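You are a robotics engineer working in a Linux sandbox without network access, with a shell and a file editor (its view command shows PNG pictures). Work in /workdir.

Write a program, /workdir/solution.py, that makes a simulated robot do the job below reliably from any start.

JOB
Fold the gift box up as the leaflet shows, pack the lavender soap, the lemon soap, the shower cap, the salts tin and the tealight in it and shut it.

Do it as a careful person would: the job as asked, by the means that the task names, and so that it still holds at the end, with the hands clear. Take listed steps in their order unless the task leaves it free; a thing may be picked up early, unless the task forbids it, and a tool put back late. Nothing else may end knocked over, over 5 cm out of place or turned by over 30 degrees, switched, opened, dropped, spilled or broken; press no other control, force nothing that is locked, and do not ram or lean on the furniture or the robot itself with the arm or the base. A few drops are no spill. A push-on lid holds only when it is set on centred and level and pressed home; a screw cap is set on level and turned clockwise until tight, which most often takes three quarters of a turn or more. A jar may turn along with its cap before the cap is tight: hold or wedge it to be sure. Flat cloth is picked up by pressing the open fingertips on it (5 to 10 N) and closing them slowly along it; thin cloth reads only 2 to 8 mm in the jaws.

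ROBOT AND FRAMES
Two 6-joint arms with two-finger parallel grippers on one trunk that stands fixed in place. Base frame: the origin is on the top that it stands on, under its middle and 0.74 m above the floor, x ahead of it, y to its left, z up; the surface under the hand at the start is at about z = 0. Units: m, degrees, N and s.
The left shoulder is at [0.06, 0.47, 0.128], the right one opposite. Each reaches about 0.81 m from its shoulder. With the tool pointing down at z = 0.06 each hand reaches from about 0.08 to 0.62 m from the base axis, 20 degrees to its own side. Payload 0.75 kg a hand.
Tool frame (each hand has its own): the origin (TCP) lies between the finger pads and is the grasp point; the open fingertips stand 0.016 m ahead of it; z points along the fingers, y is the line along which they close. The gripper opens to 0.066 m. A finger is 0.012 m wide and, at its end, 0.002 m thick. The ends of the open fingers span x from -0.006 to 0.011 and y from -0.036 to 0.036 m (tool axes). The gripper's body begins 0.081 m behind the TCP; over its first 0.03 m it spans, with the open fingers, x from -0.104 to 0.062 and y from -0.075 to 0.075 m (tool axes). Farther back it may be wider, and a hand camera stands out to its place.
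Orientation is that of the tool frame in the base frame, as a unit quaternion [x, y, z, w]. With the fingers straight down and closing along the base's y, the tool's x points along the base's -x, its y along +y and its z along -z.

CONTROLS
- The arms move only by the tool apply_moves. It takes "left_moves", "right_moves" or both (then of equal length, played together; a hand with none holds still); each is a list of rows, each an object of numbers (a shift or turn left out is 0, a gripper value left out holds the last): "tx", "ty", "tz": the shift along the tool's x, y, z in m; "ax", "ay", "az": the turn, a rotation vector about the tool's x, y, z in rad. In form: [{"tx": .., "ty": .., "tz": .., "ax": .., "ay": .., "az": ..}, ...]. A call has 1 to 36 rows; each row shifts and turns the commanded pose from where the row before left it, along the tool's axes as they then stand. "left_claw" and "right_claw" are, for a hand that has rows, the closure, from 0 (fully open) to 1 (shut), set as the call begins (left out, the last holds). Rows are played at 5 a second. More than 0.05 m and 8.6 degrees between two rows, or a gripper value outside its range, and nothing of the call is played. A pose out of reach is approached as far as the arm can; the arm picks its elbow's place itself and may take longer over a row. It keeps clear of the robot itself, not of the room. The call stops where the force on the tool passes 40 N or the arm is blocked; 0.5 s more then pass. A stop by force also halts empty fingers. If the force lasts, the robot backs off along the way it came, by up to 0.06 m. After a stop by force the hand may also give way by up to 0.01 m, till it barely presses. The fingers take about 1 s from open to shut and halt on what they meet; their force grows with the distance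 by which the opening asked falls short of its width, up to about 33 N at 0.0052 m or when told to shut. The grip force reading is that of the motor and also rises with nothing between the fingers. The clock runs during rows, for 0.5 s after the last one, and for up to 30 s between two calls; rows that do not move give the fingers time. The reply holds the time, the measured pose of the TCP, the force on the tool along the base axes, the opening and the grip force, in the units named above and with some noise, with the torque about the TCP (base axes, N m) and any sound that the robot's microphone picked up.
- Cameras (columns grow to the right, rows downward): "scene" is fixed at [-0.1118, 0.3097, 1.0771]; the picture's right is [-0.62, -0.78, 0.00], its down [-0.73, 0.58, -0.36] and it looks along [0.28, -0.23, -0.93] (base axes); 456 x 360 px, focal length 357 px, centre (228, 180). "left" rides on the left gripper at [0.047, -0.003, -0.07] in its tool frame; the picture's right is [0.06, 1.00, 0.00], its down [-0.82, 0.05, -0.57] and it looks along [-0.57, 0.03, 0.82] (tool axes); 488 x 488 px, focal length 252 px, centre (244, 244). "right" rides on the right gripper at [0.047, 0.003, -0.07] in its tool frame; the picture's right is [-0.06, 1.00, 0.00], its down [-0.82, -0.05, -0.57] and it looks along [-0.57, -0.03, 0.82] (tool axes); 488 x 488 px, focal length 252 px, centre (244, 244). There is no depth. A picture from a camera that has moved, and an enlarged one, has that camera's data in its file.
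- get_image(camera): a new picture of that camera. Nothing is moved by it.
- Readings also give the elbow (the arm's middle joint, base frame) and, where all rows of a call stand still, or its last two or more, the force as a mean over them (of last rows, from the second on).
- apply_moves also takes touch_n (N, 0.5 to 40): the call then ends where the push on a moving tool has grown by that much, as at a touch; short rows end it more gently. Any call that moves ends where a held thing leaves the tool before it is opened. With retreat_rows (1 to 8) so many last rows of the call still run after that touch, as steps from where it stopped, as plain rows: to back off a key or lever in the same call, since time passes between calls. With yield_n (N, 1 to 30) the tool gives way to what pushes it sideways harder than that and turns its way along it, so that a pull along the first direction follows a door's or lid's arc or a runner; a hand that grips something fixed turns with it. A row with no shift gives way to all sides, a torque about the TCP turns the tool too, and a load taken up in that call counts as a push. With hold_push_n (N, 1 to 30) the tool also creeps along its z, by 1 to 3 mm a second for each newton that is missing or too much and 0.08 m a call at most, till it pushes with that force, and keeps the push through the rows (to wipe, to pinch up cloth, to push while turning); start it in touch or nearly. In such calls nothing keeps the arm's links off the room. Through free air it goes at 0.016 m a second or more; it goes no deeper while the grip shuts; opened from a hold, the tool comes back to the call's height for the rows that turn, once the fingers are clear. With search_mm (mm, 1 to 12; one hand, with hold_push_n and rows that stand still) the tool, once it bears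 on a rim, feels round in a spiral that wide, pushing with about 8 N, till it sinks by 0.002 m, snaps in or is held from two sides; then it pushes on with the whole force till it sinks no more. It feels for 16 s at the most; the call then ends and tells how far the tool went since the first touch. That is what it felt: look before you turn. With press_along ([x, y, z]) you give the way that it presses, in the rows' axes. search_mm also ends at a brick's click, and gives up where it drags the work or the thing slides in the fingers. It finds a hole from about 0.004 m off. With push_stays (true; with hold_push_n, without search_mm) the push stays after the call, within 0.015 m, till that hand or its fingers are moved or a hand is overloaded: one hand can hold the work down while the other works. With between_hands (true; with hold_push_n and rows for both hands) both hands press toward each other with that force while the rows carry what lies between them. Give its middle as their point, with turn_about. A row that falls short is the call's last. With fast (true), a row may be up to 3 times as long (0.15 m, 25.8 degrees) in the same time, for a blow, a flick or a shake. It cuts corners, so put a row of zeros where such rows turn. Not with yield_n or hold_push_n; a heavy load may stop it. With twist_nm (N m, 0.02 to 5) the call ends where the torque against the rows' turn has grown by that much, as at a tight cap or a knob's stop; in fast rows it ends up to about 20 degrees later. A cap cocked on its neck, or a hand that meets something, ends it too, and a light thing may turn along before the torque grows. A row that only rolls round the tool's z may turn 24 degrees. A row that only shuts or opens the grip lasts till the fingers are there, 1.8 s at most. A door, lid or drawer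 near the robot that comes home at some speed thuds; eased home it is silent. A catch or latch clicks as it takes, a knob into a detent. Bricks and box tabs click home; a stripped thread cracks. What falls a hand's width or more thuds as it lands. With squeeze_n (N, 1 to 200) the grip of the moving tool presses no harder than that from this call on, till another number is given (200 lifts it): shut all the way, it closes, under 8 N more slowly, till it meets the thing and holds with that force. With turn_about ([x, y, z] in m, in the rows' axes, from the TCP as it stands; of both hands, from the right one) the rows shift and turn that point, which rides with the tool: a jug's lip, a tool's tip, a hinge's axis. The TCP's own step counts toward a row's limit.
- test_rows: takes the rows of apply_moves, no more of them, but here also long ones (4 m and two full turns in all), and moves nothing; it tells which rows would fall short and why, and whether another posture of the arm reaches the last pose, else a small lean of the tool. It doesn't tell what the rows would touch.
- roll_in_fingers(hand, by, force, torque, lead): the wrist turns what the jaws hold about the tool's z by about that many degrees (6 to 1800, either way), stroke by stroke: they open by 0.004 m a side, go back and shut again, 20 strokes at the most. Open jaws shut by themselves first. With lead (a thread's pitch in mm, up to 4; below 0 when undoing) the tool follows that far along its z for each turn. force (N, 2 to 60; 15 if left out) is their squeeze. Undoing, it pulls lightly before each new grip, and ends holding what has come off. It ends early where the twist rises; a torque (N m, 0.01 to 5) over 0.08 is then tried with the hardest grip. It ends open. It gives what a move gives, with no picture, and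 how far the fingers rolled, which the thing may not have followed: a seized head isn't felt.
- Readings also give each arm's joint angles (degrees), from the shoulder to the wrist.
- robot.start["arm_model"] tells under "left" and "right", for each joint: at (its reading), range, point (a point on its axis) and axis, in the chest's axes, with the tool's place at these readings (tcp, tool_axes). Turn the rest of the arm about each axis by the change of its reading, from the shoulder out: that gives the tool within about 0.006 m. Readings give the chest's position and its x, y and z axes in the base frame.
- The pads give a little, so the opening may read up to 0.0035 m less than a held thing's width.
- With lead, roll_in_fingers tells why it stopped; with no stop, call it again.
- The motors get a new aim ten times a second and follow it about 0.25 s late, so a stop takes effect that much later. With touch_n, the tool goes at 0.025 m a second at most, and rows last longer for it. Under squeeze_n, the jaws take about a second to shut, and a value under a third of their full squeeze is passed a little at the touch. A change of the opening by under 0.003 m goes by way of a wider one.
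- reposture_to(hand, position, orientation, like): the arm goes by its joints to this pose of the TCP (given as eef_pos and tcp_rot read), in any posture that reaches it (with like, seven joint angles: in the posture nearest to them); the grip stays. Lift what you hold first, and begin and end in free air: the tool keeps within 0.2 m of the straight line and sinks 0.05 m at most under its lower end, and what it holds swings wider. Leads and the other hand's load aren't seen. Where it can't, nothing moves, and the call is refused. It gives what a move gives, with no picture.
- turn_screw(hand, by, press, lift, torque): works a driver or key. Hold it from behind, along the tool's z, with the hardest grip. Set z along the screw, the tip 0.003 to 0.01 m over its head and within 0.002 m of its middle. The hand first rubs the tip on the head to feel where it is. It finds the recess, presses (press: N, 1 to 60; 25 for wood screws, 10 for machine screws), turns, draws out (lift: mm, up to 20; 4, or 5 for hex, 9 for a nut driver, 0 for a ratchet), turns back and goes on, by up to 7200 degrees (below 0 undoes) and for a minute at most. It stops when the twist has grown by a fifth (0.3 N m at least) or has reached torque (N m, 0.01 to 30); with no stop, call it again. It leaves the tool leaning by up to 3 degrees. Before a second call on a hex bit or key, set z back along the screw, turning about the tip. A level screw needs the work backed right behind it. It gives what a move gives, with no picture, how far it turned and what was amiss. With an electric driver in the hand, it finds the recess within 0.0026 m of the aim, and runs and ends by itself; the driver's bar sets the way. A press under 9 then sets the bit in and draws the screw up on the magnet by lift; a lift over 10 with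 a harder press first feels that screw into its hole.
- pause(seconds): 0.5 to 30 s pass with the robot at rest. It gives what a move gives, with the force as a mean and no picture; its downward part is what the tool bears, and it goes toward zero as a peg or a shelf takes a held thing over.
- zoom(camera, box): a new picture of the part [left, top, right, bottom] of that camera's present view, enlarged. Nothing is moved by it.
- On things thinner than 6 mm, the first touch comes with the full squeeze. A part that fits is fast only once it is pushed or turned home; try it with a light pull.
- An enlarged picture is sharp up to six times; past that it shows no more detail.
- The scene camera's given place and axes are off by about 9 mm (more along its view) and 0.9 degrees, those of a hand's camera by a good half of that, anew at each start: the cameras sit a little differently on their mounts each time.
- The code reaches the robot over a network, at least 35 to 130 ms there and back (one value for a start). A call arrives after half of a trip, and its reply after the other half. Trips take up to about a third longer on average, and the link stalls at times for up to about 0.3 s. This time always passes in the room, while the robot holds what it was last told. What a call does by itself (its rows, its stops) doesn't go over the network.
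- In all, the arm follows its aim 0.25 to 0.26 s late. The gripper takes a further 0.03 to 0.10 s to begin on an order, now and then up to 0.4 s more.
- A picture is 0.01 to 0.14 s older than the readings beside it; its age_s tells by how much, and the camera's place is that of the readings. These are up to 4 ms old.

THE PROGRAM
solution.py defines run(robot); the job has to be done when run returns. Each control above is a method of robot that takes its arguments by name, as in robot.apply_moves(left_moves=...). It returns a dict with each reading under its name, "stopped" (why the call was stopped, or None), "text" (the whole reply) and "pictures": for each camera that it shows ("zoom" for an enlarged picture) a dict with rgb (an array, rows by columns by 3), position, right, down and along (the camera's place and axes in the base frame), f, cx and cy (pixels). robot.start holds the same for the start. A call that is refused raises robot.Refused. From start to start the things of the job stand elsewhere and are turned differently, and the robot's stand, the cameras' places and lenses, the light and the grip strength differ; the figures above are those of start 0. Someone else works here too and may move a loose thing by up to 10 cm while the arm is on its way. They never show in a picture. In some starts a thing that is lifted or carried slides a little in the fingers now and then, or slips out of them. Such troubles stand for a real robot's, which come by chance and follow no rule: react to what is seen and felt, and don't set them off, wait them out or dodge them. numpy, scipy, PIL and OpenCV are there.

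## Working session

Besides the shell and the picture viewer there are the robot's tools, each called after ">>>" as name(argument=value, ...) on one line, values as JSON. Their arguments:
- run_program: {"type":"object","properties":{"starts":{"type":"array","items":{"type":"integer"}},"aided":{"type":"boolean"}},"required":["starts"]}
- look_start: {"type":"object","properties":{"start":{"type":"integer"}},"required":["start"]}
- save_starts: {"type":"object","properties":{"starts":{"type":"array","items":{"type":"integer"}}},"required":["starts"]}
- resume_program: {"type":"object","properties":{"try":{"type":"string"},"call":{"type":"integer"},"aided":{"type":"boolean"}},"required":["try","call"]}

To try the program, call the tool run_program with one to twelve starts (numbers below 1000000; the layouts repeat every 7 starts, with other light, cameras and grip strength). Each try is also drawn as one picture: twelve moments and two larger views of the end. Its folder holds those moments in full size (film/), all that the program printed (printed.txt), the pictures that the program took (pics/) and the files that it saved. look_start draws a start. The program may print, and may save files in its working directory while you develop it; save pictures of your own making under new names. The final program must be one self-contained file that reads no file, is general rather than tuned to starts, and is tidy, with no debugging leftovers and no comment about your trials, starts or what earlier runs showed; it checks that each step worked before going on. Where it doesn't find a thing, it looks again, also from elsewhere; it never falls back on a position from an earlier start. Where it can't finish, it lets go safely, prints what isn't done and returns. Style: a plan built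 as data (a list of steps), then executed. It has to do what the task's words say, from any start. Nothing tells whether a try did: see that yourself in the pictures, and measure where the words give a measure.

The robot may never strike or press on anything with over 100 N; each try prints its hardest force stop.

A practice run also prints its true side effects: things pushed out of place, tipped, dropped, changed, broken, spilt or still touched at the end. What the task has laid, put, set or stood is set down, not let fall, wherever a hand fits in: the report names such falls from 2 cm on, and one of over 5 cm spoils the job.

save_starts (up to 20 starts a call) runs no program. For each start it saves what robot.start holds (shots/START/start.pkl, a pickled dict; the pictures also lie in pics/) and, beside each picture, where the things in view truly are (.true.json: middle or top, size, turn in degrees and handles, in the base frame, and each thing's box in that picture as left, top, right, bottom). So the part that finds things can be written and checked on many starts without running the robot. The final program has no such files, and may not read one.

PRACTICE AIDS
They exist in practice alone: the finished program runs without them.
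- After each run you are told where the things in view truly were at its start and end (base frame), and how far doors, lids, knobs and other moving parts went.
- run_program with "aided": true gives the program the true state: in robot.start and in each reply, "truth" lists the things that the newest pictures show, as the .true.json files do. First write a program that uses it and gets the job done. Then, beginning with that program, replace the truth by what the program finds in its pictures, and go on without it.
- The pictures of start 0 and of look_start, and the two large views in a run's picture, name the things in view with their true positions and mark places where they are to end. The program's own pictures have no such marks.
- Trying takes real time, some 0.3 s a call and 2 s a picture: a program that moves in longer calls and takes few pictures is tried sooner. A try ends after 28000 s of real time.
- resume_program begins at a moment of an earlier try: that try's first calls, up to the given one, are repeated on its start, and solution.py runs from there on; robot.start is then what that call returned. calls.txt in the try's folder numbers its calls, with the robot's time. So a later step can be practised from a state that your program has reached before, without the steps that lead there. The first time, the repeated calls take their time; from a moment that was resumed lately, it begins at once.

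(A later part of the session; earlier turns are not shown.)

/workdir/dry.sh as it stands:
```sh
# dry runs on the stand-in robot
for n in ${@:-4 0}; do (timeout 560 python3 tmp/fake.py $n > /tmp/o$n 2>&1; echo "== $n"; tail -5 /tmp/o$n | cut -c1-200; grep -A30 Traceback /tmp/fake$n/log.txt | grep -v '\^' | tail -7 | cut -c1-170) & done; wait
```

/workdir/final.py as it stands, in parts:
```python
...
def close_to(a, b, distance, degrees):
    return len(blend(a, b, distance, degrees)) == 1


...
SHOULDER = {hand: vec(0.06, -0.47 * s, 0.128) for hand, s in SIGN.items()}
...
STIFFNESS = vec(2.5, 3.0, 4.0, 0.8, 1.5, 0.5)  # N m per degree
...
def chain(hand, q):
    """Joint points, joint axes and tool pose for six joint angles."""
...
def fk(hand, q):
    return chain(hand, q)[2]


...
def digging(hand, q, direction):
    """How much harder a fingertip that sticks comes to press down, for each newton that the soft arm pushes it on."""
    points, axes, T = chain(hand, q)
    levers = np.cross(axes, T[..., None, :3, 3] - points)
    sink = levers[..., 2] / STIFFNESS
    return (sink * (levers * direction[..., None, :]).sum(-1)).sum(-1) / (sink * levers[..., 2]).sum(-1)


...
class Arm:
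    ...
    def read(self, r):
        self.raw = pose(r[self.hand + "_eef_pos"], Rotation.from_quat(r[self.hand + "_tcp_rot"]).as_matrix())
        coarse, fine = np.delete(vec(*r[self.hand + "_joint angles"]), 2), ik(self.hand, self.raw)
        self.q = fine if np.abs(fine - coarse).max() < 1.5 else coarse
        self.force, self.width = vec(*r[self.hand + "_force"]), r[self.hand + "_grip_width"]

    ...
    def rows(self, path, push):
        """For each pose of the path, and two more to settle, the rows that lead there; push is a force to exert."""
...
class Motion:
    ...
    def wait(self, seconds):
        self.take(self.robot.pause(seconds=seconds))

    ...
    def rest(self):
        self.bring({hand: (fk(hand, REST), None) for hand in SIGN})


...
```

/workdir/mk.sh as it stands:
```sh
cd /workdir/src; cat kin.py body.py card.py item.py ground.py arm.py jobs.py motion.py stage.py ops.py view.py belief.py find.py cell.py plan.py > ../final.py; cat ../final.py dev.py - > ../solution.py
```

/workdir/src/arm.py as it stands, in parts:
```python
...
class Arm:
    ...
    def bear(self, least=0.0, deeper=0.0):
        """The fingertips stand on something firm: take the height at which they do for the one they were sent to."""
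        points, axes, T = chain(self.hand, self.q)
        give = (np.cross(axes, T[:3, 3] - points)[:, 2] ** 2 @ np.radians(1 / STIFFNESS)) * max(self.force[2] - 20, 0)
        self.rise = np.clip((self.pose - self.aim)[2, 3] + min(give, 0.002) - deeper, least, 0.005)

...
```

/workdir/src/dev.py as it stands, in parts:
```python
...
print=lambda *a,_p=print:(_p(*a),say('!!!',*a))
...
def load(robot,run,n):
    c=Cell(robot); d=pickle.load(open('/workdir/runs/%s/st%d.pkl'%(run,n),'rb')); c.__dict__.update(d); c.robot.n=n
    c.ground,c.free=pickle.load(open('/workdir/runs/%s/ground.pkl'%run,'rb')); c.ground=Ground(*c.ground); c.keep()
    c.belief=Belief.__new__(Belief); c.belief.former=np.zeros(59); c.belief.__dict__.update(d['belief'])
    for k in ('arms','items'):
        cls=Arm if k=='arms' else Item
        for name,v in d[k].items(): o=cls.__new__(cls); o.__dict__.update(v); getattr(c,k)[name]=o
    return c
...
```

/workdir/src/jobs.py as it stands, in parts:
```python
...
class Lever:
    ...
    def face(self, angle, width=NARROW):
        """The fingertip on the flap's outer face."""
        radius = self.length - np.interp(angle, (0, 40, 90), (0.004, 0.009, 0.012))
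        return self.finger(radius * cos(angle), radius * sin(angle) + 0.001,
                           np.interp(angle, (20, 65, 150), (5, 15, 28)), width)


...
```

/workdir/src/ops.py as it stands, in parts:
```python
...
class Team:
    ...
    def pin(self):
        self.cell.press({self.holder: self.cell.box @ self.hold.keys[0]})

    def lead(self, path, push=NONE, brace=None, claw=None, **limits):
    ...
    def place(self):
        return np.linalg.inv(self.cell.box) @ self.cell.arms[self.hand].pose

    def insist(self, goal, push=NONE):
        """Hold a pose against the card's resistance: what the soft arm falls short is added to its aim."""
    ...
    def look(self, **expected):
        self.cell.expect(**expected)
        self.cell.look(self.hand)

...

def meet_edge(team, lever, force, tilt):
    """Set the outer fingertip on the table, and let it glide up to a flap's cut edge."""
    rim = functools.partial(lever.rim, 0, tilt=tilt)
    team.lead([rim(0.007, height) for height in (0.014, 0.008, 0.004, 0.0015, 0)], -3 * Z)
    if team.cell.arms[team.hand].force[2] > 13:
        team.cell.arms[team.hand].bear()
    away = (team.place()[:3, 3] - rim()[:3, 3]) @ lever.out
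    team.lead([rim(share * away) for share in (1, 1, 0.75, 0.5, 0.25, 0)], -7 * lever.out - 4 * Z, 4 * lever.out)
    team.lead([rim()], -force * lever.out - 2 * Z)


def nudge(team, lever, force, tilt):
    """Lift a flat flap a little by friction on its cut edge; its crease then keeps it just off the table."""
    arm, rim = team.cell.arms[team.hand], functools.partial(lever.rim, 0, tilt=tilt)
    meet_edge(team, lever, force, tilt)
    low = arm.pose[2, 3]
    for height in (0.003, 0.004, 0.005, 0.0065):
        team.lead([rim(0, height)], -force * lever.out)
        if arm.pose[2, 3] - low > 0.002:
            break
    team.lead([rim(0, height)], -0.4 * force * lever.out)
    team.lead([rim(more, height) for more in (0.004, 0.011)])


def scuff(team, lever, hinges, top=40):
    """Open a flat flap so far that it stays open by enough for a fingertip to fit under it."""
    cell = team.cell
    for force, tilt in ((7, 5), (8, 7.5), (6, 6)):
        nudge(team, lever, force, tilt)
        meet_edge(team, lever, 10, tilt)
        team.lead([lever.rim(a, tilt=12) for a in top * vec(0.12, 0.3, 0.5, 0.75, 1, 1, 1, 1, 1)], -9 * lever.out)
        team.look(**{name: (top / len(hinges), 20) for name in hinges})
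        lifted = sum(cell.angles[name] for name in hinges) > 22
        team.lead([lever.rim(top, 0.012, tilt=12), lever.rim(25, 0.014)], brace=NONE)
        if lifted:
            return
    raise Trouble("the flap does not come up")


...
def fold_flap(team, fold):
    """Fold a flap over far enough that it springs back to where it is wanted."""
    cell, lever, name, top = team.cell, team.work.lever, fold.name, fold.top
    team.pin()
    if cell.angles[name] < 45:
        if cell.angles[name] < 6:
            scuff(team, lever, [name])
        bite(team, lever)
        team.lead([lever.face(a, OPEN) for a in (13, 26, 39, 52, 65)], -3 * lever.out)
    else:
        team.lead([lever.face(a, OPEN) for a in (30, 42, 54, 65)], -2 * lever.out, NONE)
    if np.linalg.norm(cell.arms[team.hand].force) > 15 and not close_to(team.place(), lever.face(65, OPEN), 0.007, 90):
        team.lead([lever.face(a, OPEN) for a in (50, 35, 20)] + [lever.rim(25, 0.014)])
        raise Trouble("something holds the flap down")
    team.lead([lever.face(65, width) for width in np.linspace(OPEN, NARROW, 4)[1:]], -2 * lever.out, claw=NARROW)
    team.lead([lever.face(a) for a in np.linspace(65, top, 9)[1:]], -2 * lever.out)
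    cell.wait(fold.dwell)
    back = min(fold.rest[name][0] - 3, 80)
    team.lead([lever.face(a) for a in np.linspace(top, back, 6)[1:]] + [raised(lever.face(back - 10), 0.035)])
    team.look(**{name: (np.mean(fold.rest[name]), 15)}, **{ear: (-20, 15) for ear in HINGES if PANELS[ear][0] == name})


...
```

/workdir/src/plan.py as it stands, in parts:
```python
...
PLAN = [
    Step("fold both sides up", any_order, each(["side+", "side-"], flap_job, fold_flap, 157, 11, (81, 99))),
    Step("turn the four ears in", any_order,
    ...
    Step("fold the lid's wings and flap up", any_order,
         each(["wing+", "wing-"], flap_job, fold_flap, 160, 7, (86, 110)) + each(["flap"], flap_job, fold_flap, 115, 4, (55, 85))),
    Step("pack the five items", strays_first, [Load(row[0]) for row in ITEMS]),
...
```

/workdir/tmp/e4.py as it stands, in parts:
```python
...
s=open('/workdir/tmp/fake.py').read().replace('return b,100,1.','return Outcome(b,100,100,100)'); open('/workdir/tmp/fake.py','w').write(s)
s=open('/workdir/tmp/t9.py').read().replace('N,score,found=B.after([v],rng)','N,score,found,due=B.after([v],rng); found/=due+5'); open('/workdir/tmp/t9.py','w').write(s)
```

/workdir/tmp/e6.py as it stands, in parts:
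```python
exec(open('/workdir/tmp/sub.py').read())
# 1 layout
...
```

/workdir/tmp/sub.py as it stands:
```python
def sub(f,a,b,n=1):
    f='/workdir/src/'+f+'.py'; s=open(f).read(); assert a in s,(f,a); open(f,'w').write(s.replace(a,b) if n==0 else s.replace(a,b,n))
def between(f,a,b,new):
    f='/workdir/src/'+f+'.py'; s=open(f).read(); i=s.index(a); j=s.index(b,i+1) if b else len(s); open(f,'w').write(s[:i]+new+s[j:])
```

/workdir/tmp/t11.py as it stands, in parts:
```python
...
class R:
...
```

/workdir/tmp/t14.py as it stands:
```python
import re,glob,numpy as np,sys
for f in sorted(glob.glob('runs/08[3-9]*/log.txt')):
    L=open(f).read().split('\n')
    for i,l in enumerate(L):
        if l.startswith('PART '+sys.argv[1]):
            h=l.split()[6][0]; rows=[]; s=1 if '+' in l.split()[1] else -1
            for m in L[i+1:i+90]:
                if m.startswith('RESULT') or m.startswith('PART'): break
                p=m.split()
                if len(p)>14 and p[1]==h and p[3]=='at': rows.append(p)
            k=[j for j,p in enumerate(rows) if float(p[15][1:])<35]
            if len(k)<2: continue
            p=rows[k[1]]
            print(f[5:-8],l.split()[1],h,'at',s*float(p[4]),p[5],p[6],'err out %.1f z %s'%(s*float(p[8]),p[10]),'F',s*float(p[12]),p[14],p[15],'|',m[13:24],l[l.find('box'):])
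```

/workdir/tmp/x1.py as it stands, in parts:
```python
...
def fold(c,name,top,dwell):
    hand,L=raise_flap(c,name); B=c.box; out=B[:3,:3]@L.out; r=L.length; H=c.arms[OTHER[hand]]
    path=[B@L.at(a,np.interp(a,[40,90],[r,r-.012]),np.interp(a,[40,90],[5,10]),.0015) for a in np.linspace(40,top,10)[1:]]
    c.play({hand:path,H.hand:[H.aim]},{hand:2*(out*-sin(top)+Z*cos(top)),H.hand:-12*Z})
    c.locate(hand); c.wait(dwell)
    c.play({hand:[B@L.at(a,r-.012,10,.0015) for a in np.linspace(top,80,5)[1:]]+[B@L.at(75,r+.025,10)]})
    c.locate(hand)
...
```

```bash
cd /workdir; python3 tmp/t14.py wing | cut -c1-95; python3 tmp/t14.py flap | cut -c1-95;  n=$(grep -n "PART wing-" runs/085_start17/log.txt | head -1 | cut -d: -f1); tail -n +$n runs/085_start17/log.txt | head -60 | cut -c1-130
```

```text
083_start0 wing- r at 56.0 213 18 err out 0.1 z 0.1 F 2.0 3 w26.0 | 98.7~0.6 97 box 174 -49 172
083_start0 wing+ r at 56.0 242 20 err out 0.6 z 2.3 F 4.0 4 w26.5 | 95.3~0.5 95 box 173 36 177 
083_start3 wing+ l at 56.0 211 21 err out 0.2 z 2.6 F 3.0 4 w26.5 | 92.5~0.6 92 box 196 -95 -8 
083_start3 wing- l at 58.0 210 19 err out 2.2 z 0.4 F 3.0 3 w26.0 | 95.8~1.0 93 box 199 -99 -6 
083_start5 wing- r at 56.0 213 18 err out 0.4 z 0 F 2.0 5 w26.2 | 100.6~0.6 9 box 171 -42 173 e
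083_start5 wing+ r at 57.0 214 19 err out 1.6 z 0.6 F 1.0 3 w26.2 | 93.8~0.4 95 box 169 -40 174
084_start12 wing+ r at 54.0 215 19 err out -1.3 z 1.2 F 2.0 3 w25.6 | 92.4~0.4 93 box 175 32 16
084_start12 wing- r at 57.0 212 22 err out 1.3 z 3.9 F 2.0 3 w25.7 | 93.7~0.6 92 box 174 31 164
084_start14 wing+ r at 56.0 215 21 err out 0.5 z 3.1 F 1.0 3 w25.6 | 93.5~0.4 93 box 168 53 174
084_start14 wing- r at 55.0 247 19 err out -0.5 z 1.1 F 4.0 4 w25.7 | 97.1~0.6 95 box 171 50 17
084_start8 wing- r at 56.0 214 24 err out 0.6 z 6.2 F 3.0 3 w26.3 | 88.9~0.5 88 box 225 -123 -3
084_start8 wing+ l at 57.0 210 19 err out 1.5 z 0.9 F 4.0 3 w26.2 | 95.9~0.7 95 box 202 -126 5 
084_start9 wing+ r at 56.0 243 21 err out 0.2 z 2.6 F 2.0 4 w26.4 | 94.0~0.4 94 box 178 76 165 
084_start9 wing- r at 55.0 247 18 err out -0.1 z 0 F 3.0 4 w26.3 | 99.1~0.6 97 box 178 75 165 e
085_start13 wing+ l at 55.0 209 22 err out -0.1 z 4.2 F -2.0 2 w26.1 | 90.3~0.5 90 box 229 -127
085_start13 wing- r at 56.0 214 24 err out 0.4 z 5.4 F 3.0 4 w26.2 | 91.4~0.5 90 box 230 -127 -
085_start15 wing- l at 56.0 209 22 err out 0.7 z 3.6 F 4.0 2 w26.4 | 93.2~1.1 92 box 216 -153 -
085_start15 wing+ l at 54.0 277 20 err out -1.3 z 1.6 F 2.0 4 w25.6 | 93.4~0.5 93 box 204 -147 
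085_start17 wing- l at 52.0 208 19 err out -3.4 z 1.2 F -1.0 0 w25.6 | 1.6~1.1 0.2 box 184 -31 
085_start17 wing- l at 51.0 208 19 err out -4.5 z 0.4 F -1.0 0 w25.7 | 1.4~1.1 0.1 box 184 -32 
085_start17 wing- l at 53.0 213 20 err out -2.2 z 1.3 F 3.0 3 w26.3 | 95.0~0.5 94 box 184 -33 -
085_start17 wing+ l at 56.0 210 26 err out 0.5 z 8.3 F 2.0 4 w25.9 | 87.3~0.7 86 box 152 -97 -3
083_start0 flap r at 38.0 293 36 err out -0.5 z 0 F 1.0 2 w26.4 | 6.5~0.7 64. box 170 36 178 e(
083_start3 flap l at -3.0 292 34 err out -0.8 z -0.5 F -2.0 3 w26.7 | 6.7~0.7 64. box 200 -94 -
083_start5 flap r at 39.0 293 36 err out 0.1 z -0.1 F -0.0 1 w26.9 | 7.3~0.7 67. box 184 9 174 
084_start12 flap r at -33.0 292 35 err out 1.3 z -2.2 F -1.0 3 w25.9 | 6.5~0.6 65. box 195 47 1
084_start14 flap r at 38.0 293 36 err out -0.5 z 0.7 F -1.0 1 w26.7 | 5.5~0.8 64. box 159 72 17
084_start8 flap l at -2.0 290 38 err out -0.3 z 2.6 F -1.0 1 w26.5 | 7.4~0.7 65. box 226 -121 -
084_start9 flap r at 35.0 291 35 err out -1.6 z 0.2 F 1.0 1 w26.9 | 9.8~0.9 68. box 200 163 170
085_start13 flap l at -2.0 292 35 err out -0.1 z -0.4 F -0.0 1 w26.1 | 8.1~0.7 66. box 233 -124
085_start15 flap l at -2.0 289 37 err out 0.1 z 1.7 F -1.0 1 w26.6 | 9.3~0.7 67. box 219 -150 -
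085_start17 flap l at -2.0 292 35 err out 0.4 z -0.5 F -0.0 0 w27.0 | 6.2~0.7 64. box 188 -31 -
PART wing- fold_flap 271 t633 real928 left box 184 -31 -31 e(5 2 -0.5)
  272 r t635 at 22 206 0 err 2.1 -3.5 -3.6 F 1 -5 2 w0.1    
  273 r t636 at 22 208 0 err 2 -2.2 -4.1 F 0 -2 15 w0.1    
  274 l t638 at -118 211 1 err -2 0.9 -1.7 F -2 -1 1 w66.2    
  275 l t641 at -109 209 1 err -0.1 -0.9 -1.4 F -10 -1 0 w66.2    
  275 r t641 at 22 207 0 err 2.3 -2.4 -4.3 F 5 6 24 w0.1    
  276 l t642 at -109 209 2 err -0.2 -0.8 -0.8 F -6 -2 -1 w66.2    
  277 l t643 at -109 209 5 err -0.1 -1 -0.8 F -11 1 -3 w66.2    
  278 l t644 at -107 210 6 err 1.8 -0.2 0.2 F 1 -2 -2 w66.2    
  279 l t646 at -119 209 7 err 0.8 -0.6 0.8 F 2 -2 0 w66.2    
  280 l t648 at -117 211 1 err -1.4 1 -1.9 F -3 0 1 w66.2    
  281 l t650 at -109 209 1 err 0 -0.9 -1.4 F -12 1 0 w66.2    
  281 r t650 at 22 207 0 err 2.3 -2.4 -4.2 F 6 -2 22 w0.1    
  282 l t651 at -109 209 1 err 0.1 -1.1 -1.4 F -11 -1 -1 w66.2    
  283 l t654 at -89 209 43 err 10 -1.1 7.7 F 0 0 -1 w66.2    
 * 284 left x1 0.95 box 185 -31 -30 e(4 0 -0.3) wing-=-1~4(0.0) 1s
  285 l t657 at -117 209 29 err 0.5 -0.8 1 F -2 2 1 w66.2    
  285 r t657 at 23 206 0 err 2.5 -2.4 -3.8 F 1 -1 13 w0.1    
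  286 l t659 at -117 211 3 err -0.5 1.1 -1.3 F -2 2 10 w66.2    
  287 l t661 at -108 208 3 err 1.3 -1.7 -1.1 F -11 1 1 w66.2    
  287 r t661 at 23 206 0 err 2.8 -2.6 -4.1 F 6 0 21 w0.1    
  288 l t662 at -108 208 4 err 1.3 -1.6 -0.5 F -7 -2 1 w66.2    
  289 l t664 at -103 210 10 err 5.7 -0.1 2.4 F 0 0 -2 w66.2    
  290 l t665 at -105 208 10 err 3.8 -1.9 2.3 F 0 -1 0 w66.2    
  291 l t666 at -119 208 7 err 0.7 -1.6 0.1 F 2 -1 -1 w66.2    
  292 l t668 at -118 210 3 err -1.5 0.1 -1.6 F -4 1 5 w66.2    
  293 l t670 at -108 209 3 err 1.2 -1.2 -1.2 F -11 2 3 w66.2    
  293 r t670 at 23 206 0 err 2.8 -2.6 -4.1 F 6 3 25 w0.1    
  294 l t671 at -108 209 3 err 1.2 -1.1 -1.2 F -9 -2 -1 w66.2    
  295 l t674 at -88 209 43 err 10.8 -1.2 7.5 F 0 0 -1 w66.2    
 * 296 left x1 0.88 box 184 -31 -30 e(3 0 -0.2) wing-=26~4(0.2) 1s
  297 l t677 at -117 209 28 err 0.5 -0.6 0.2 F -2 1 -1 w66.2    
  297 r t677 at 24 207 0 err 2.7 -2.5 -3.9 F 2 2 20 w0.1    
  298 l t679 at -101 208 6 err 3.9 -1.6 2.6 F -2 1 0 w66.2    
  298 r t679 at 24 207 0 err 2.5 -2.5 -3.9 F 1 3 16 w0.1    
  299 l t681 at -76 209 42 err 3.5 -0.5 1.8 F 1 0 -1 w66.2    
  300 l t683 at -96 209 36 err 2.6 -0.5 1.3 F 0 -1 0 w25.6    
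  301 l t686 at -52 208 19 err 3.4 -1.8 1.2 F 1 -2 0 w25.6    
  303 l t696 at -96 209 73 err 0.7 -0.9 1.4 F -1 1 -1 w25.6    
 * 304 left x1 0.90 box 185 -31 -30 e(4 0 -0.0) wing-=20~3(0.2) 1s
PEEK wing-
  305 r t700 at 21 209 37 err 0.1 0.1 -2 F 0 7 -1 w0.1    
  307 r t708 at 323 -322 261 err 2.2 -0.2 -1.4 F 1 0 0 w0.1    
  308 l t714 at -176 170 138 err -0.9 -1 0.8 F 0 0 0 w65.6    
 * 309 left x1 0.96 box 183 -33 -30 e(3 0 -0.4) wing-=2~1(0.2) 1s
RESULT wing- 1.6~1.1 0.2 NOT DONE
 * 310 scene x1 0.97 box 184 -32 -30 e(4 1 -0.4) 0s
  311 l t723 at -119 209 38 err 1.6 -0.9 0.5 F -1 0 0 w65.6    
  313 r t732 at 16 211 43 err -4.1 1.2 3.9 F 0 -4 0 w0.1    
 * 314 left x1 0.95 box 184 -32 -30 e(4 1 -0.3) 0s
PART wing- fold_flap 314 t732 real1006 left box 184 -32 -30 e(4 1 -0.3)
  315 r t734 at 19 206 0 err -0.8 -3.6 -3.8 F 1 -6 3 w0.1    
  316 r t735 at 20 206 0 err -0.5 -3.5 -4.1 F 1 -5 15 w0.1    
  317 l t737 at -117 211 1 err -1.2 0.6 -1.8 F -3 1 3 w66.1    
  318 l t739 at -109 209 2 err 0.4 -0.9 -1.3 F -11 0 -1 w66.1    
  318 r t739 at 20 206 0 err -0.2 -3.6 -4.3 F 5 1 26 w0.1    
  319 l t740 at -109 209 2 err 0.4 -0.6 -1.3 F -6 -1 -1 w66.1    
  320 l t741 at -108 209 6 err 0.6 -0.7 -0.4 F -11 1 -3 w66.1    
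  321 l t742 at -108 210 6 err 0.7 0.4 -0.1 F 0 0 -2 w66.1    
  322 l t744 at -119 211 6 err 0.8 0.7 0.4 F 0 1 -1 w66.1    
```

```bash
cd /workdir; n=$(grep -n "PART wing-" runs/085_start17/log.txt | sed -n 2p | cut -d: -f1); tail -n +$n runs/085_start17/log.txt | head -90 | grep -v "^  [0-9]* r " | cut -c1-130; grep -n -B12 -A12 "not in the fingers" runs/085_start17/log.txt | cut -c1-130
```

```text
PART wing- fold_flap 314 t732 real1006 left box 184 -32 -30 e(4 1 -0.3)
  317 l t737 at -117 211 1 err -1.2 0.6 -1.8 F -3 1 3 w66.1    
  318 l t739 at -109 209 2 err 0.4 -0.9 -1.3 F -11 0 -1 w66.1    
  319 l t740 at -109 209 2 err 0.4 -0.6 -1.3 F -6 -1 -1 w66.1    
  320 l t741 at -108 209 6 err 0.6 -0.7 -0.4 F -11 1 -3 w66.1    
  321 l t742 at -108 210 6 err 0.7 0.4 -0.1 F 0 0 -2 w66.1    
  322 l t744 at -119 211 6 err 0.8 0.7 0.4 F 0 1 -1 w66.1    
  323 l t746 at -117 211 1 err -0.9 0.9 -1.8 F -2 1 5 w65.7    
  324 l t748 at -109 209 2 err 0.2 -1 -1.1 F -12 0 1 w65.7    
  325 l t749 at -109 209 2 err 0.2 -1 -1.2 F -14 -2 0 w65.7    
  326 l t752 at -87 209 43 err 11.4 -0.9 7 F 1 -2 -1 w65.5    
 * 327 left x1 0.93 box 184 -32 -30 e(4 0 -0.1) wing-=-2~3(0.1) 1s
  328 l t755 at -116 210 28 err 1 -0.2 0.7 F -3 2 -1 w65.5    
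  329 l t757 at -118 211 2 err -1.3 1 -2 F -2 0 9 w65.8    
  330 l t759 at -108 209 3 err 1.4 -1.1 -1.4 F -11 1 0 w65.8    
  331 l t760 at -108 209 3 err 1.5 -1 -1.4 F -6 -3 0 w65.8    
  332 l t762 at -108 209 6 err 1.5 -1 -1 F -10 0 -3 w65.8    
  333 l t763 at -107 210 7 err 2 0.2 0.1 F -1 -1 -1 w65.9    
  334 l t764 at -119 210 8 err 1.3 0.2 0.3 F 1 0 -1 w65.9    
  335 l t766 at -117 211 3 err -0.5 0.7 -1.8 F -2 2 5 w66.1    
  336 l t768 at -108 210 3 err 1.6 -0.4 -1.2 F -10 0 -1 w66.1    
  337 l t769 at -108 210 3 err 1.7 -0.4 -1.1 F -10 -1 -3 w66.1    
  338 l t772 at -88 209 42 err 11 -1.3 6.4 F 0 -1 0 w65.7    
 * 339 left x1 0.95 box 184 -32 -30 e(3 0 -0.2) wing-=-0~4(0.1) 1s
  340 l t775 at -116 209 28 err 1.1 -1.4 0.2 F -1 1 -1 w65.7    
  341 l t777 at -117 211 2 err -0.4 0.6 -1.8 F -3 2 4 w65.9    
  342 l t779 at -108 209 2 err 1.3 -0.9 -1.3 F -11 1 0 w65.9    
  343 l t780 at -108 210 3 err 1.2 -0.5 -1 F -4 -2 -1 w65.9    
  344 l t782 at -104 210 8 err 5 0.3 1.4 F -1 0 -2 w65.7    
  345 l t783 at -107 210 8 err 2.3 -0.2 1.2 F -1 1 0 w65.7    
  346 l t784 at -119 209 6 err 0.9 -0.6 -0.7 F 3 -1 -1 w65.7    
  347 l t786 at -117 211 2 err -1.3 0.7 -1.9 F -4 2 10 w65.9    
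  348 l t788 at -108 209 2 err 1.1 -0.6 -1.3 F -11 3 0 w65.9    
  349 l t790 at -108 210 2 err 1.4 -0.3 -1.2 F -12 -1 -2 w65.9    
  350 l t792 at -88 209 41 err 11.1 -0.9 5.7 F 0 0 -1 w65.8    
 * 351 left x1 0.89 box 185 -32 -30 e(4 1 -0.1) wing-=25~4(0.0) 1s
  352 l t795 at -116 210 26 err 1.6 -0.5 -1.1 F 0 0 1 w65.8    
  353 l t797 at -100 209 5 err 5 -1 1.3 F -2 1 0 w65.8    
  354 l t799 at -76 210 42 err 3.6 0.1 1.4 F 0 0 -2 w65.8    
  355 l t800 at -95 210 36 err 3.7 -0.5 0.5 F 2 -1 0 w25.7    
  356 l t804 at -51 208 19 err 4.5 -1.6 0.4 F 1 -2 0 w25.7    
  358 l t814 at -95 210 71 err 1.3 -0.4 -0.2 F 1 0 -2 w25.7    
 * 359 left x1 0.91 box 185 -31 -30 e(4 1 0.1) wing-=21~4(0.1) 1s
PEEK wing-
  363 l t832 at -175 171 136 err 0.4 -0.1 -1.5 F 0 1 -2 w65.4    
 * 364 left x1 0.96 box 184 -34 -30 e(4 0 -0.4) wing-=1~1(0.1) 1s
RESULT wing- 1.4~1.1 0.1 NOT DONE
 * 365 scene x1 0.97 box 185 -34 -30 e(5 0 -0.2) 0s
  366 l t836 at -120 213 35 err 0.9 -0.9 -2.7 F 1 -1 -1 w65.4    
 * 369 left x1 0.94 box 184 -33 -30 e(4 1 -0.0) 0s
PART wing- fold_flap 369 t845 real1107 left box 184 -33 -30 e(4 1 -0.0)
  372 l t850 at -117 214 1 err -1.3 -0.2 -1.8 F -2 0 1 w66.0    
  373 l t852 at -101 214 5 err 7.7 -0.3 2.5 F -2 2 0 w65.4    
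  374 l t853 at -102 214 5 err 6.4 0 2.4 F 1 -2 -1 w65.4    
  375 l t854 at -103 214 9 err 5.8 0.1 2.9 F 0 0 -2 w65.4    
  376 l t856 at -106 214 8 err 2.9 -0.3 1.7 F 0 0 0 w65.4    
  377 l t857 at -119 213 7 err 1.2 -0.4 1 F 3 -2 0 w65.4    
  378 l t859 at -117 214 1 err -0.9 0.3 -1.7 F -2 1 0 w65.4    
  379 l t861 at -102 214 5 err 6.8 -0.2 2.2 F -1 1 0 w65.4    
  380 l t862 at -100 214 6 err 8.2 -0.3 2.8 F -2 1 -1 w65.4    
  381 l t865 at -88 212 44 err 10.2 -1.5 8 F 1 -1 -1 w65.4    
 * 382 left x1 0.92 box 184 -32 -30 e(4 1 -0.0) wing-=2~1(0.1) 1s
  383 l t868 at -117 213 28 err 0.9 -0.5 0.9 F -1 2 -2 w65.4    
  384 l t870 at -117 216 3 err -1.1 1.6 -1.3 F -2 3 5 w65.7    
  385 l t872 at -101 213 7 err 7.6 -0.9 2.2 F 0 0 0 w65.8    
  386 l t873 at -101 214 7 err 7.4 -0.3 3.1 F 0 0 -2 w65.8    
  387 l t874 at -101 214 12 err 7.4 -0.1 4.4 F 1 -1 -2 w65.8    
  388 l t875 at -106 213 9 err 3.4 -0.9 1.8 F 0 0 0 w65.8    
  389 l t877 at -119 213 8 err 0.9 -0.9 1 F 1 -1 -1 w65.8    
163-GRASP lemon soap left to -50 250
164-  154 l t406 at -183 357 65 err 0.6 -0.2 -0.2 F 0 -1 -1 w65.7    
165- * sees True 0.99 lem(9 1 0 -1)
166-  156 l t408 at -183 359 34 err -0.3 0.3 -1.5 F 0 0 0 w65.7    
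167-  157 l t410 at -182 358 4 err 0.4 -0.3 -1 F 0 0 0 w65.7    
168-  158 l t412 at -182 358 5 err 0.1 0.2 -0.2 F -1 0 0 w6.8    
169-  159 l t414 at -181 357 5 err 1.2 -0.9 -0.3 F 0 0 0 w0.0    
170-  160 l t415 at -183 358 4 err 0 -0.3 -0.6 F -1 -1 0 w65.9    
171-  161 l t418 at -181 356 75 err 1.2 -2.1 0.3 F 2 -2 0 w65.9    
172-  162 r t420 at 62 -91 147 err 0 -0.2 -0.1 F 0 0 -2 w25.6    
173-SEARCH lemon soap lem(10 -1 0 -16)
174-  found 0.88 lem(9 1 0 -1)
175:!!! stand the front wall up and roll it over: the lemon soap is not in the fingers
176-  166 l t423 at -183 357 145 err -0.3 -1.7 0.1 F 0 -1 -1 w65.9    
177- * 167 scene x1 0.95 box 181 -145 -25 e(7 1 -0.2) 0s
178-GRASP tealight left to 10 230
179-  168 l t433 at -26 401 66 err 2.6 -2.4 1.4 F 0 0 0 w65.9    
180- * sees True 1.00 tea(8 -1 0 0)
181-  170 l t435 at -29 405 34 err -0.7 -0.6 -0.8 F -1 0 0 w65.9    
182-  171 l t437 at -30 405 5 err -1.3 -0.9 0.4 F 0 -1 0 w65.9    
183-  172 l t439 at -27 404 6 err 1.2 -1.1 0.6 F 0 0 -1 w37.0    
184-  173 l t443 at -313 272 67 err -0.1 3.3 -3.1 F 0 -1 0 w37.0    
185- * 175 left x2 0.96 box 180 -145 -25 e(6 1 -0.2) 1s
186- * sees False 0.26 tea(9 1 2 0)
187-  176 l t446 at -313 269 18 err 1 1.5 -2.4 F 0 0 0 w37.0    
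```

```bash
cd /workdir; cat tmp/t11.py | head -20; cat > tmp/t15.py <<'E'
import re,glob,pickle,sys,numpy as np
exec(open('final.py').read())
for f in sorted(glob.glob('runs/08[3-9]*/log.txt')):
    L=open(f).read().split('\n')
    for i,l in enumerate(L):
        if l.startswith('PART ') and ('fold_flap' in l or 'stand_front' in l):
            name=l.split()[1]; h=l.split()[6]; rows=[]
            for m in L[i+1:i+120]:
                if m.startswith('RESULT') or m.startswith('PART'): break
                p=m.split()
                if len(p)>14 and p[1]==h[0] and p[3]=='at': rows.append(p)
                elif m.startswith(' *') and 'x' in p[3]: rows.append('look')
            out={'side+':X,'side-':-X,'wing+':X,'wing-':-X,'flap':Y,'front':-Y}[name]
            tries=[rows[j-1] for j,r in enumerate(rows) if r=='look' and j and rows[j-1]!='look' and 60<float(rows[j-1][15][1:]) and float(rows[j-1][6])<55]
            if not tries: continue
            d=pickle.load(open(f[:-7]+'st%s.pkl'%rows[1][0],'rb')); q=d['arms'][h]['q']+d['arms'][h]['offset']; R=d['box'][:3,:3]; T=fk(h,q)
            along=np.cross(Z,out); z=R.T@T[:3,2]; pts,ax,_=chain(h,q); J=np.cross(ax,T[:3,3]-pts)@R; C=J.T@(np.radians(1/STIFFNESS)[:,None]*J)*1000
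            print(f[5:-8].ljust(11),name.ljust(5),h[0],'r%.2f'%np.linalg.norm(T[:2,3]-SHOULDER[h][:2]),'dig%5.2f'%digging(h,q,-R@out),'Cxx%.2f Czz%.2f'%(out@C@out,C[2,2]),'aside%3.0f'%np.degrees(np.arcsin(z@along)),'roll%2.0f'%((R.T@T[:3,1])@out),*['F%.0f'%(np.array(list(map(float,p[12:15])))@out) for p in tries])
E
python3 tmp/t15.py | sort -k6.4n -t' ' | awk '{print}' | sed 's/dig /dig+/' | sort -k5.4g | cut -c1-100
```

```text
import sys; sys.path.insert(0,'/workdir'); sys.path.insert(0,'/workdir/tmp')
from solution import *
import solution as S, pickle
class R:
    Refused=Exception
    start=pickle.load(open('/workdir/shots/0/start.pkl','rb'))
def get(run,n): return load(R,run,n)
if __name__=='__main__':
  from PIL import Image
  ims=[]
  for run,n in (('083_start0',254),('083_start5',199),('083_start2',246)):
    c=get(run,n); card=thinned(card_points(c.angles))
    a=with_radii(apply(c.box[None],card),0.002); h=a[:,card[:,2]>0.008]
    print(run,[c.ground.card_cost(c.box[None],card,s)[0] for s in (0.003,0.01,0.03)],'things',c.ground.gap(a),'table',lookup(c.ground.table,a).min(-1)+0.07,'mast',mast_gap(h,0.02),[post_gap(h,SHOULDER[x],0.075,1) for x in SIGN])
    t,H=c.ground.maps; im=np.zeros(t.shape+(3,),'u1'); im[t]=90; im[H>=0]=np.c_[np.clip(120+H[H>=0]*600,0,255),0*H[H>=0],0*H[H>=0]]
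    p=np.rint((a[0,:,:2]-CORNER)/CELL).astype(int); im[p[:,0],p[:,1]]=(0,255,200)
    p=np.rint((vec(0.32,-0.11)-CORNER)/CELL).astype(int); im[p[0],p[1]]=255
    ims.append(im[::-1,::-1][20:200])
  Image.fromarray(np.concatenate(ims,1)).resize((1800,360),0).save('/workdir/tmp/a.png')
083_start0  flap  r r0.22 dig+0.74 Cxx1.01 Czz0.45 aside-20 roll-1 F4
083_start0  front l r0.39 dig+0.51 Cxx1.26 Czz1.15 aside  0 roll 1 F4
083_start0  side+ l r0.31 dig-0.12 Cxx1.17 Czz0.76 aside -0 roll-1 F7
083_start0  side- r r0.58 dig-0.02 Cxx3.17 Czz2.37 aside  0 roll-1 F3
083_start0  wing+ r r0.27 dig-0.05 Cxx0.98 Czz0.62 aside  0 roll 1 F7
083_start0  wing- r r0.27 dig-0.48 Cxx1.14 Czz0.62 aside  0 roll 1 F11
083_start2  side+ l r0.26 dig+0.16 Cxx0.90 Czz0.60 aside -0 roll-1 F10
083_start2  side- r r0.59 dig+0.10 Cxx3.08 Czz2.43 aside -0 roll-1 F10
083_start3  flap  l r0.30 dig+0.58 Cxx1.10 Czz0.76 aside  0 roll 1 F5
083_start3  front r r0.24 dig+0.91 Cxx1.13 Czz0.56 aside -0 roll-1 F11
083_start3  side+ r r0.36 dig-0.14 Cxx1.48 Czz1.01 aside -0 roll-1 F9
083_start3  side- r r0.35 dig-0.26 Cxx1.39 Czz0.93 aside -0 roll-1 F10
083_start3  wing+ l r0.46 dig-0.28 Cxx1.64 Czz1.53 aside -0 roll 1 F10
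083_start3  wing- l r0.35 dig+0.18 Cxx1.33 Czz0.95 aside -1 roll-1 F9
083_start5  flap  r r0.20 dig+0.80 Cxx0.97 Czz0.37 aside-20 roll-1 F5
083_start5  front l r0.38 dig+0.54 Cxx1.24 Czz1.11 aside  0 roll 1 F6
083_start5  side+ l r0.26 dig+0.30 Cxx0.90 Czz0.59 aside -1 roll-1 F9
083_start5  side- r r0.57 dig+0.10 Cxx2.96 Czz2.29 aside -1 roll-1 F11
083_start5  wing+ r r0.23 dig-0.22 Cxx0.86 Czz0.48 aside  0 roll-1 F9
083_start5  wing- r r0.28 dig-0.46 Cxx1.15 Czz0.64 aside  0 roll 1 F11
084_start12 flap  r r0.24 dig+0.73 Cxx1.05 Czz0.48 aside 20 roll-1 F8
084_start12 front l r0.33 dig+0.49 Cxx1.18 Czz0.87 aside  0 roll 1 F9
084_start12 side+ l r0.26 dig+0.34 Cxx0.93 Czz0.61 aside -1 roll-1 F9
084_start12 side- r r0.57 dig+0.10 Cxx2.97 Czz2.29 aside -1 roll-1 F0 F11
084_start12 wing+ r r0.33 dig-0.25 Cxx1.30 Czz0.84 aside  0 roll-1 F8
084_start12 wing- r r0.31 dig-0.19 Cxx1.20 Czz0.77 aside  0 roll 1 F8
084_start14 flap  r r0.25 dig+0.71 Cxx1.07 Czz0.54 aside-20 roll-1 F3
084_start14 front l r0.29 dig+0.68 Cxx1.11 Czz0.72 aside -0 roll 1 F13
084_start14 side+ l r0.25 dig-0.29 Cxx0.97 Czz0.54 aside -0 roll 1 F8
084_start14 side- r r0.61 dig-0.04 Cxx3.09 Czz2.74 aside 20 roll 1 F8
084_start14 wing+ r r0.32 dig-0.11 Cxx1.25 Czz0.82 aside -0 roll-1 F9
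084_start14 wing- r r0.32 dig-0.32 Cxx1.27 Czz0.81 aside  0 roll 1 F11
084_start8  flap  l r0.32 dig+0.62 Cxx1.16 Czz0.83 aside  0 roll 1 F-1 F5
084_start8  front r r0.25 dig+0.71 Cxx0.99 Czz0.58 aside  0 roll-1 F8
084_start8  side+ r r0.38 dig-0.31 Cxx1.47 Czz1.09 aside  0 roll 1 F11
084_start8  side- r r0.31 dig-0.04 Cxx1.16 Czz0.77 aside -0 roll 1 F7
084_start8  wing+ l r0.44 dig-0.19 Cxx1.85 Czz1.43 aside -1 roll 1 F8
084_start8  wing- r r0.57 dig+0.04 Cxx3.09 Czz2.27 aside  0 roll 1 F-1 F3
084_start9  flap  r r0.32 dig+0.75 Cxx1.23 Czz0.85 aside -0 roll-1 F6
084_start9  front l r0.30 dig+0.51 Cxx1.08 Czz0.75 aside -0 roll 1 F10
084_start9  front l r0.30 dig+0.51 Cxx1.08 Czz0.75 aside -0 roll 1 F12
084_start9  side+ l r0.29 dig+0.09 Cxx1.03 Czz0.69 aside -0 roll-1 F8
084_start9  side- r r0.59 dig+0.07 Cxx3.18 Czz2.40 aside -0 roll-1 F9
084_start9  wing+ r r0.34 dig-0.25 Cxx1.37 Czz0.91 aside -0 roll-1 F12
084_start9  wing- r r0.32 dig-0.16 Cxx1.24 Czz0.81 aside  0 roll 1 F8
085_start13 flap  l r0.32 dig+0.63 Cxx1.17 Czz0.83 aside  0 roll 1 F7
085_start13 front r r0.24 dig+0.77 Cxx1.00 Czz0.55 aside -0 roll-1 F14
085_start13 side+ r r0.36 dig-0.40 Cxx1.35 Czz0.97 aside -0 roll 1 F9
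085_start13 side- r r0.31 dig-0.04 Cxx1.17 Czz0.77 aside -0 roll 1 F9
085_start13 wing+ l r0.49 dig-0.22 Cxx1.86 Czz1.67 aside -0 roll 1 F10
085_start13 wing- r r0.56 dig+0.06 Cxx3.02 Czz2.23 aside  0 roll 1 F5
085_start15 flap  l r0.35 dig+0.52 Cxx1.23 Czz0.98 aside  0 roll 1 F3
085_start15 front r r0.22 dig+0.84 Cxx0.96 Czz0.49 aside  0 roll-1 F11
085_start15 side+ r r0.38 dig-0.31 Cxx1.47 Czz1.08 aside -0 roll 1 F10
085_start15 side- r r0.31 dig-0.05 Cxx1.15 Czz0.75 aside  0 roll 1 F9
085_start15 wing+ l r0.41 dig-0.24 Cxx1.62 Czz1.22 aside -0 roll 1 F9
085_start15 wing- l r0.41 dig+0.18 Cxx1.65 Czz1.23 aside -0 roll-1 F6
085_start17 flap  l r0.36 dig+0.09 Cxx1.44 Czz1.01 aside  0 roll 1 F5
085_start17 front r r0.30 dig+0.76 Cxx1.19 Czz0.75 aside  1 roll 1 F15
085_start17 side+ r r0.35 dig-0.16 Cxx1.42 Czz0.96 aside -0 roll 1 F7
085_start17 side- r r0.34 dig-0.26 Cxx1.34 Czz0.88 aside -0 roll-1 F9
085_start17 wing+ l r0.53 dig-0.29 Cxx1.25 Czz1.94 aside -1 roll 1 F6
085_start17 wing- l r0.30 dig+0.70 Cxx1.15 Czz0.78 aside  0 roll 1 F-1 F-1 F3
085_start17 wing- l r0.30 dig+0.71 Cxx1.16 Czz0.74 aside -0 roll-1 F0 F0
085_start17 wing- l r0.30 dig+0.71 Cxx1.16 Czz0.75 aside -0 roll-1 F-1 F0 F0
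085_start19 front l r0.30 dig+0.60 Cxx1.11 Czz0.76 aside  0 roll 1 F14
085_start19 side+ l r0.26 dig+0.30 Cxx0.91 Czz0.61 aside -0 roll-1 F9
085_start19 side- r r0.57 dig+0.10 Cxx2.97 Czz2.30 aside -1 roll-1 F11
```

```bash
cd /workdir; python3 - <<'E'
import pickle,glob
for n in range(150,170):
    try: cam,pic,T=pickle.load(open('runs/085_start17/pic%d.pkl'%n,'rb'))
    except: continue
    print(n,cam,{k:(v['centre'],v.get('yaw')) for k,v in T.items() if 'lemon' in k})
E
cat tmp/pics.py; python3 tmp/pics.py 085_start17 153-165; sed -n 150,163p runs/085_start17/log.txt | cut -c1-120; sed -n 187,215p runs/085_start17/log.txt | cut -c1-120
```

```text
151 right {'lemon soap': ([0.158, 0.256, 0.01], -164.0)}
152 scene {'lemon soap': ([0.158, 0.256, 0.01], -164.0)}
155 left {'lemon soap': ([0.158, 0.256, 0.01], -164.0)}
163 scene {'lemon soap': ([0.076, 0.256, 0.01], -166.0)}
164 left {'lemon soap': ([0.076, 0.256, 0.01], -166.0)}
165 right {'lemon soap': ([0.076, 0.256, 0.01], -166.0)}
167 scene {'lemon soap': ([0.076, 0.256, 0.01], -166.0)}
169 left {'lemon soap': ([0.076, 0.256, 0.01], -166.0)}
# montage of the program's pictures: run call call ... (or a-b)
import pickle,sys,os,cv2,numpy as np
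D='/workdir/runs/'+sys.argv[1]; ims=[]; S=int(os.environ.get('S',300)); C=int(os.environ.get('C',4))
for a in sys.argv[2:]:
    lo,hi=(a.split('-')*2)[:2]
    for n in range(int(lo),int(hi)+1):
        if os.path.exists(f'{D}/pic{n}.pkl'):
            cam,pic,_=pickle.load(open(f'{D}/pic{n}.pkl','rb')); im=np.ascontiguousarray(pic['rgb'][...,::-1]); o=np.zeros((488,488,3),'u1'); o[:im.shape[0],:im.shape[1]]=im[:488,:488]
            o=cv2.resize(o,(S,S),interpolation=cv2.INTER_AREA); cv2.putText(o,f'{n} {cam}',(4,14),0,.5,(255,0,255),1); ims.append(o)
while len(ims)%C and len(ims)>C: ims.append(0*ims[0])
cv2.imwrite('/workdir/tmp/a.png',np.vstack([np.hstack(ims[k:k+C]) for k in range(0,len(ims),C)]))
  142 l t371 at -66 62 1 err -1.1 1.6 -1.5 F -3 4 4 w0.0    
  143 l t372 at -66 61 1 err -0.6 1 -1.7 F 1 -2 9 w0.0    
  144 r t375 at 94 -131 36 err -0.3 0.6 -0.6 F 0 2 0 w36.0    
  145 r t377 at 95 -132 36 err 0.5 -0.6 -1 F -1 0 0 w1.6    
  146 r t381 at 85 -51 36 err 1.2 -0.7 -1.1 F 1 -3 0 w1.6    
  148 r t388 at 61 -90 36 err 1.1 -0.4 -1.4 F 1 1 -1 w1.6    
  149 r t389 at 60 -88 38 err -0.2 1.8 0.8 F 0 1 -1 w25.6    
  150 r t391 at 60 -89 77 err 0.3 0.9 0.3 F 0 1 -1 w25.6    
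 * 151 right x1 0.87 box 182 -148 -25 e(8 -1 -0.2) 1s
RESULT front ear+ 87.6~0.5 87.3 OK
STEP stand the front wall up and roll it over 151
 * 152 scene x1 0.96 box 179 -146 -26 e(5 1 -0.6) 0s
  153 l t402 at -62 59 41 err 1.1 -0.4 2.8 F -1 3 -2 w0.0    
GRASP lemon soap left to -50 250
  176 l t446 at -313 269 18 err 1 1.5 -2.4 F 0 0 0 w37.0    
  177 l t447 at -313 269 5 err 0.6 1.6 -0.1 F -1 4 10 w37.0    
  178 l t449 at -313 266 4 err 1.3 -1 -1.2 F 0 1 0 w47.8    
  179 l t451 at -313 268 69 err 0.8 0.3 -0.9 F 0 0 -2 w47.8    
 * sees True 1.00 tea(8 1 0 0)
  181 r t454 at 0 1 38 err 0 1.3 0.4 F 0 -1 0 w0.0    
  182 l t457 at 1 228 40 err 1.5 -1.4 3.2 F 1 -1 0 w0.6    
 * 184 right x2 0.96 box 181 -146 -25 e(7 0 -0.2) 1s
  185 r t460 at 1 -3 1 err 0.9 -2.3 -2.3 F 0 -3 2 w0.0    
  185 l t460 at -2 232 1 err -1.4 1.5 -2.2 F -3 2 4 w0.6    
  186 r t461 at 1 -2 1 err 1 -1.6 -2.3 F 1 0 0 w0.0    
  186 l t461 at 0 231 1 err -0.5 1.2 -2.2 F 1 1 4 w0.6    
SLIDE to 188 -87 -30
  187 r t465 at -4 12 0 err -0.6 3.6 -2.8 F 2 -3 4 w0.0    
  187 l t465 at -1 243 1 err -0.5 4.9 -2.4 F 2 -4 10 w0.5    
 * 188 scene x1 0.96 box 191 -94 -29 e(7 1 -0.7) 0s
SLIDE to 188 -25 -30
  189 r t469 at -12 15 -1 err -1 1.6 -3.6 F 2 -3 6 w0.0    
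  189 l t469 at -7 246 0 err -2.5 2.9 -2.5 F 0 -3 12 w0.6    
 * 190 scene x1 0.95 box 188 -32 -29 e(7 1 -0.4) 0s
  191 l t471 at 1 240 38 err 1.7 0.2 -0.5 F 1 0 -1 w0.6    
  191 r t471 at -9 11 37 err -0.7 0.4 -0.7 F -1 2 -1 w0.0    
 * 193 right x2 0.96 box 188 -32 -29 e(7 1 -0.3) 1s
  194 r t479 at -22 -182 36 err 2.1 -0.2 -2.1 F 2 0 1 w65.7    
  195 l t484 at -20 56 43 err 1.7 0.9 1.9 F -4 1 0 w0.6    
 * 196 right x1 0.91 box 188 -33 -29 e(7 0 -0.2) 0s
PART front stand_front 196 t484 real678 right box 188 -33 -29 e(7 0 -0.2)
  197 l t486 at -22 57 2 err 0.3 2.2 -4 F -2 1 1 w0.6    
  198 l t488 at -22 57 2 err 0.2 2.2 -4.1 F 0 -1 4 w0.6    
```

View /workdir/tmp/a.png

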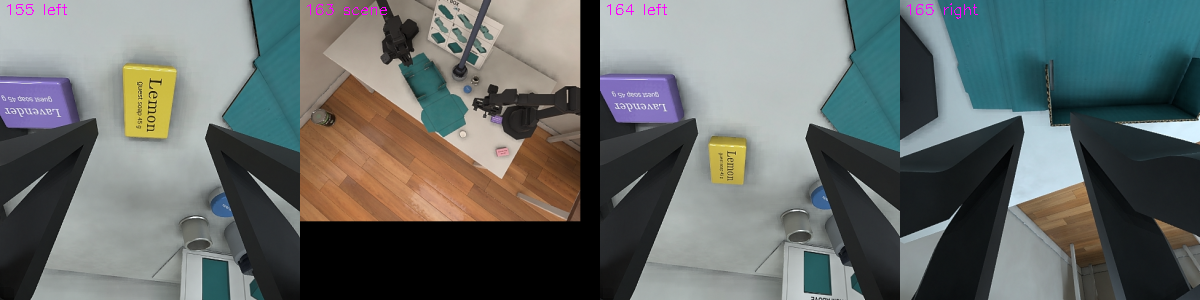

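```bash
cd /workdir; cat > tmp/e7.py <<'E'
exec(open('/workdir/tmp/sub.py').read())
between('ops','def meet_edge','def nudge','''def meet_edge(team, lever, force, tilt):
    """Set the outer fingertip on the table, and let it glide up to a flap's cut edge."""
    arm, rim = team.cell.arms[team.hand], functools.partial(lever.rim, 0, tilt=tilt)
    team.lead([rim(0.007, height) for height in (0.014, 0.008, 0.004, 0.0015, 0)], -3 * Z)
    arm.bear(-0.003)
    away = (team.place()[:3, 3] - rim()[:3, 3]) @ lever.out
    weight = 2 + 3 * np.clip(digging(team.hand, arm.q, -team.cell.box[:3, :3] @ lever.out), 0, 0.7)
    team.lead([rim(share * away) for share in (1, 1, 0.75, 0.5, 0.25, 0)], -7 * lever.out - (weight + 1.5) * Z, 4 * lever.out)
    team.lead([rim()], -force * lever.out - weight * Z)


''')
sub('ops','''        team.look(**{name: (top / len(hinges), 20) for name in hinges})
''','''        felt = cell.arms[team.hand].force @ cell.box[:3, :3] @ lever.out > 2.5 or close_to(team.place(), lever.rim(top, tilt=12), 0.006, 90)
        team.look(**{name: (felt * top / len(hinges), 20) for name in hinges})
''')
sub('ops','''    cell.wait(fold.dwell)
    back = min(''','''    team.insist(lever.face(top), -2 * lever.out)
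    cell.wait(fold.dwell)
    back = min(''')
sub('ops','''    cell, lever, name, top = team.cell, team.work.lever, fold.name, fold.top
    team.pin()
    if cell.angles[name] < 45:
''','''    cell, lever, name = team.cell, team.work.lever, fold.name
    top = fold.top + 6 * (45 < cell.angles[name] < fold.rest[name][0])
    team.pin()
    if cell.angles[name] < 45:
''')
sub('plan','fold_flap, 157, 11, (81, 99)','fold_flap, 150, 11, (86.5, 101)')
sub('plan','fold_flap, 160, 7, (86, 110)','fold_flap, 159, 7, (86, 110)')
E
python3 tmp/e7.py && sh mk.sh </dev/null; sh dry.sh 4 2
```

```text
== 4
The box is folded, packed and shut.
ok sim 908 cpu 52.8
== 2
The box is folded, packed and shut.
ok sim 1073 cpu 89.0
```

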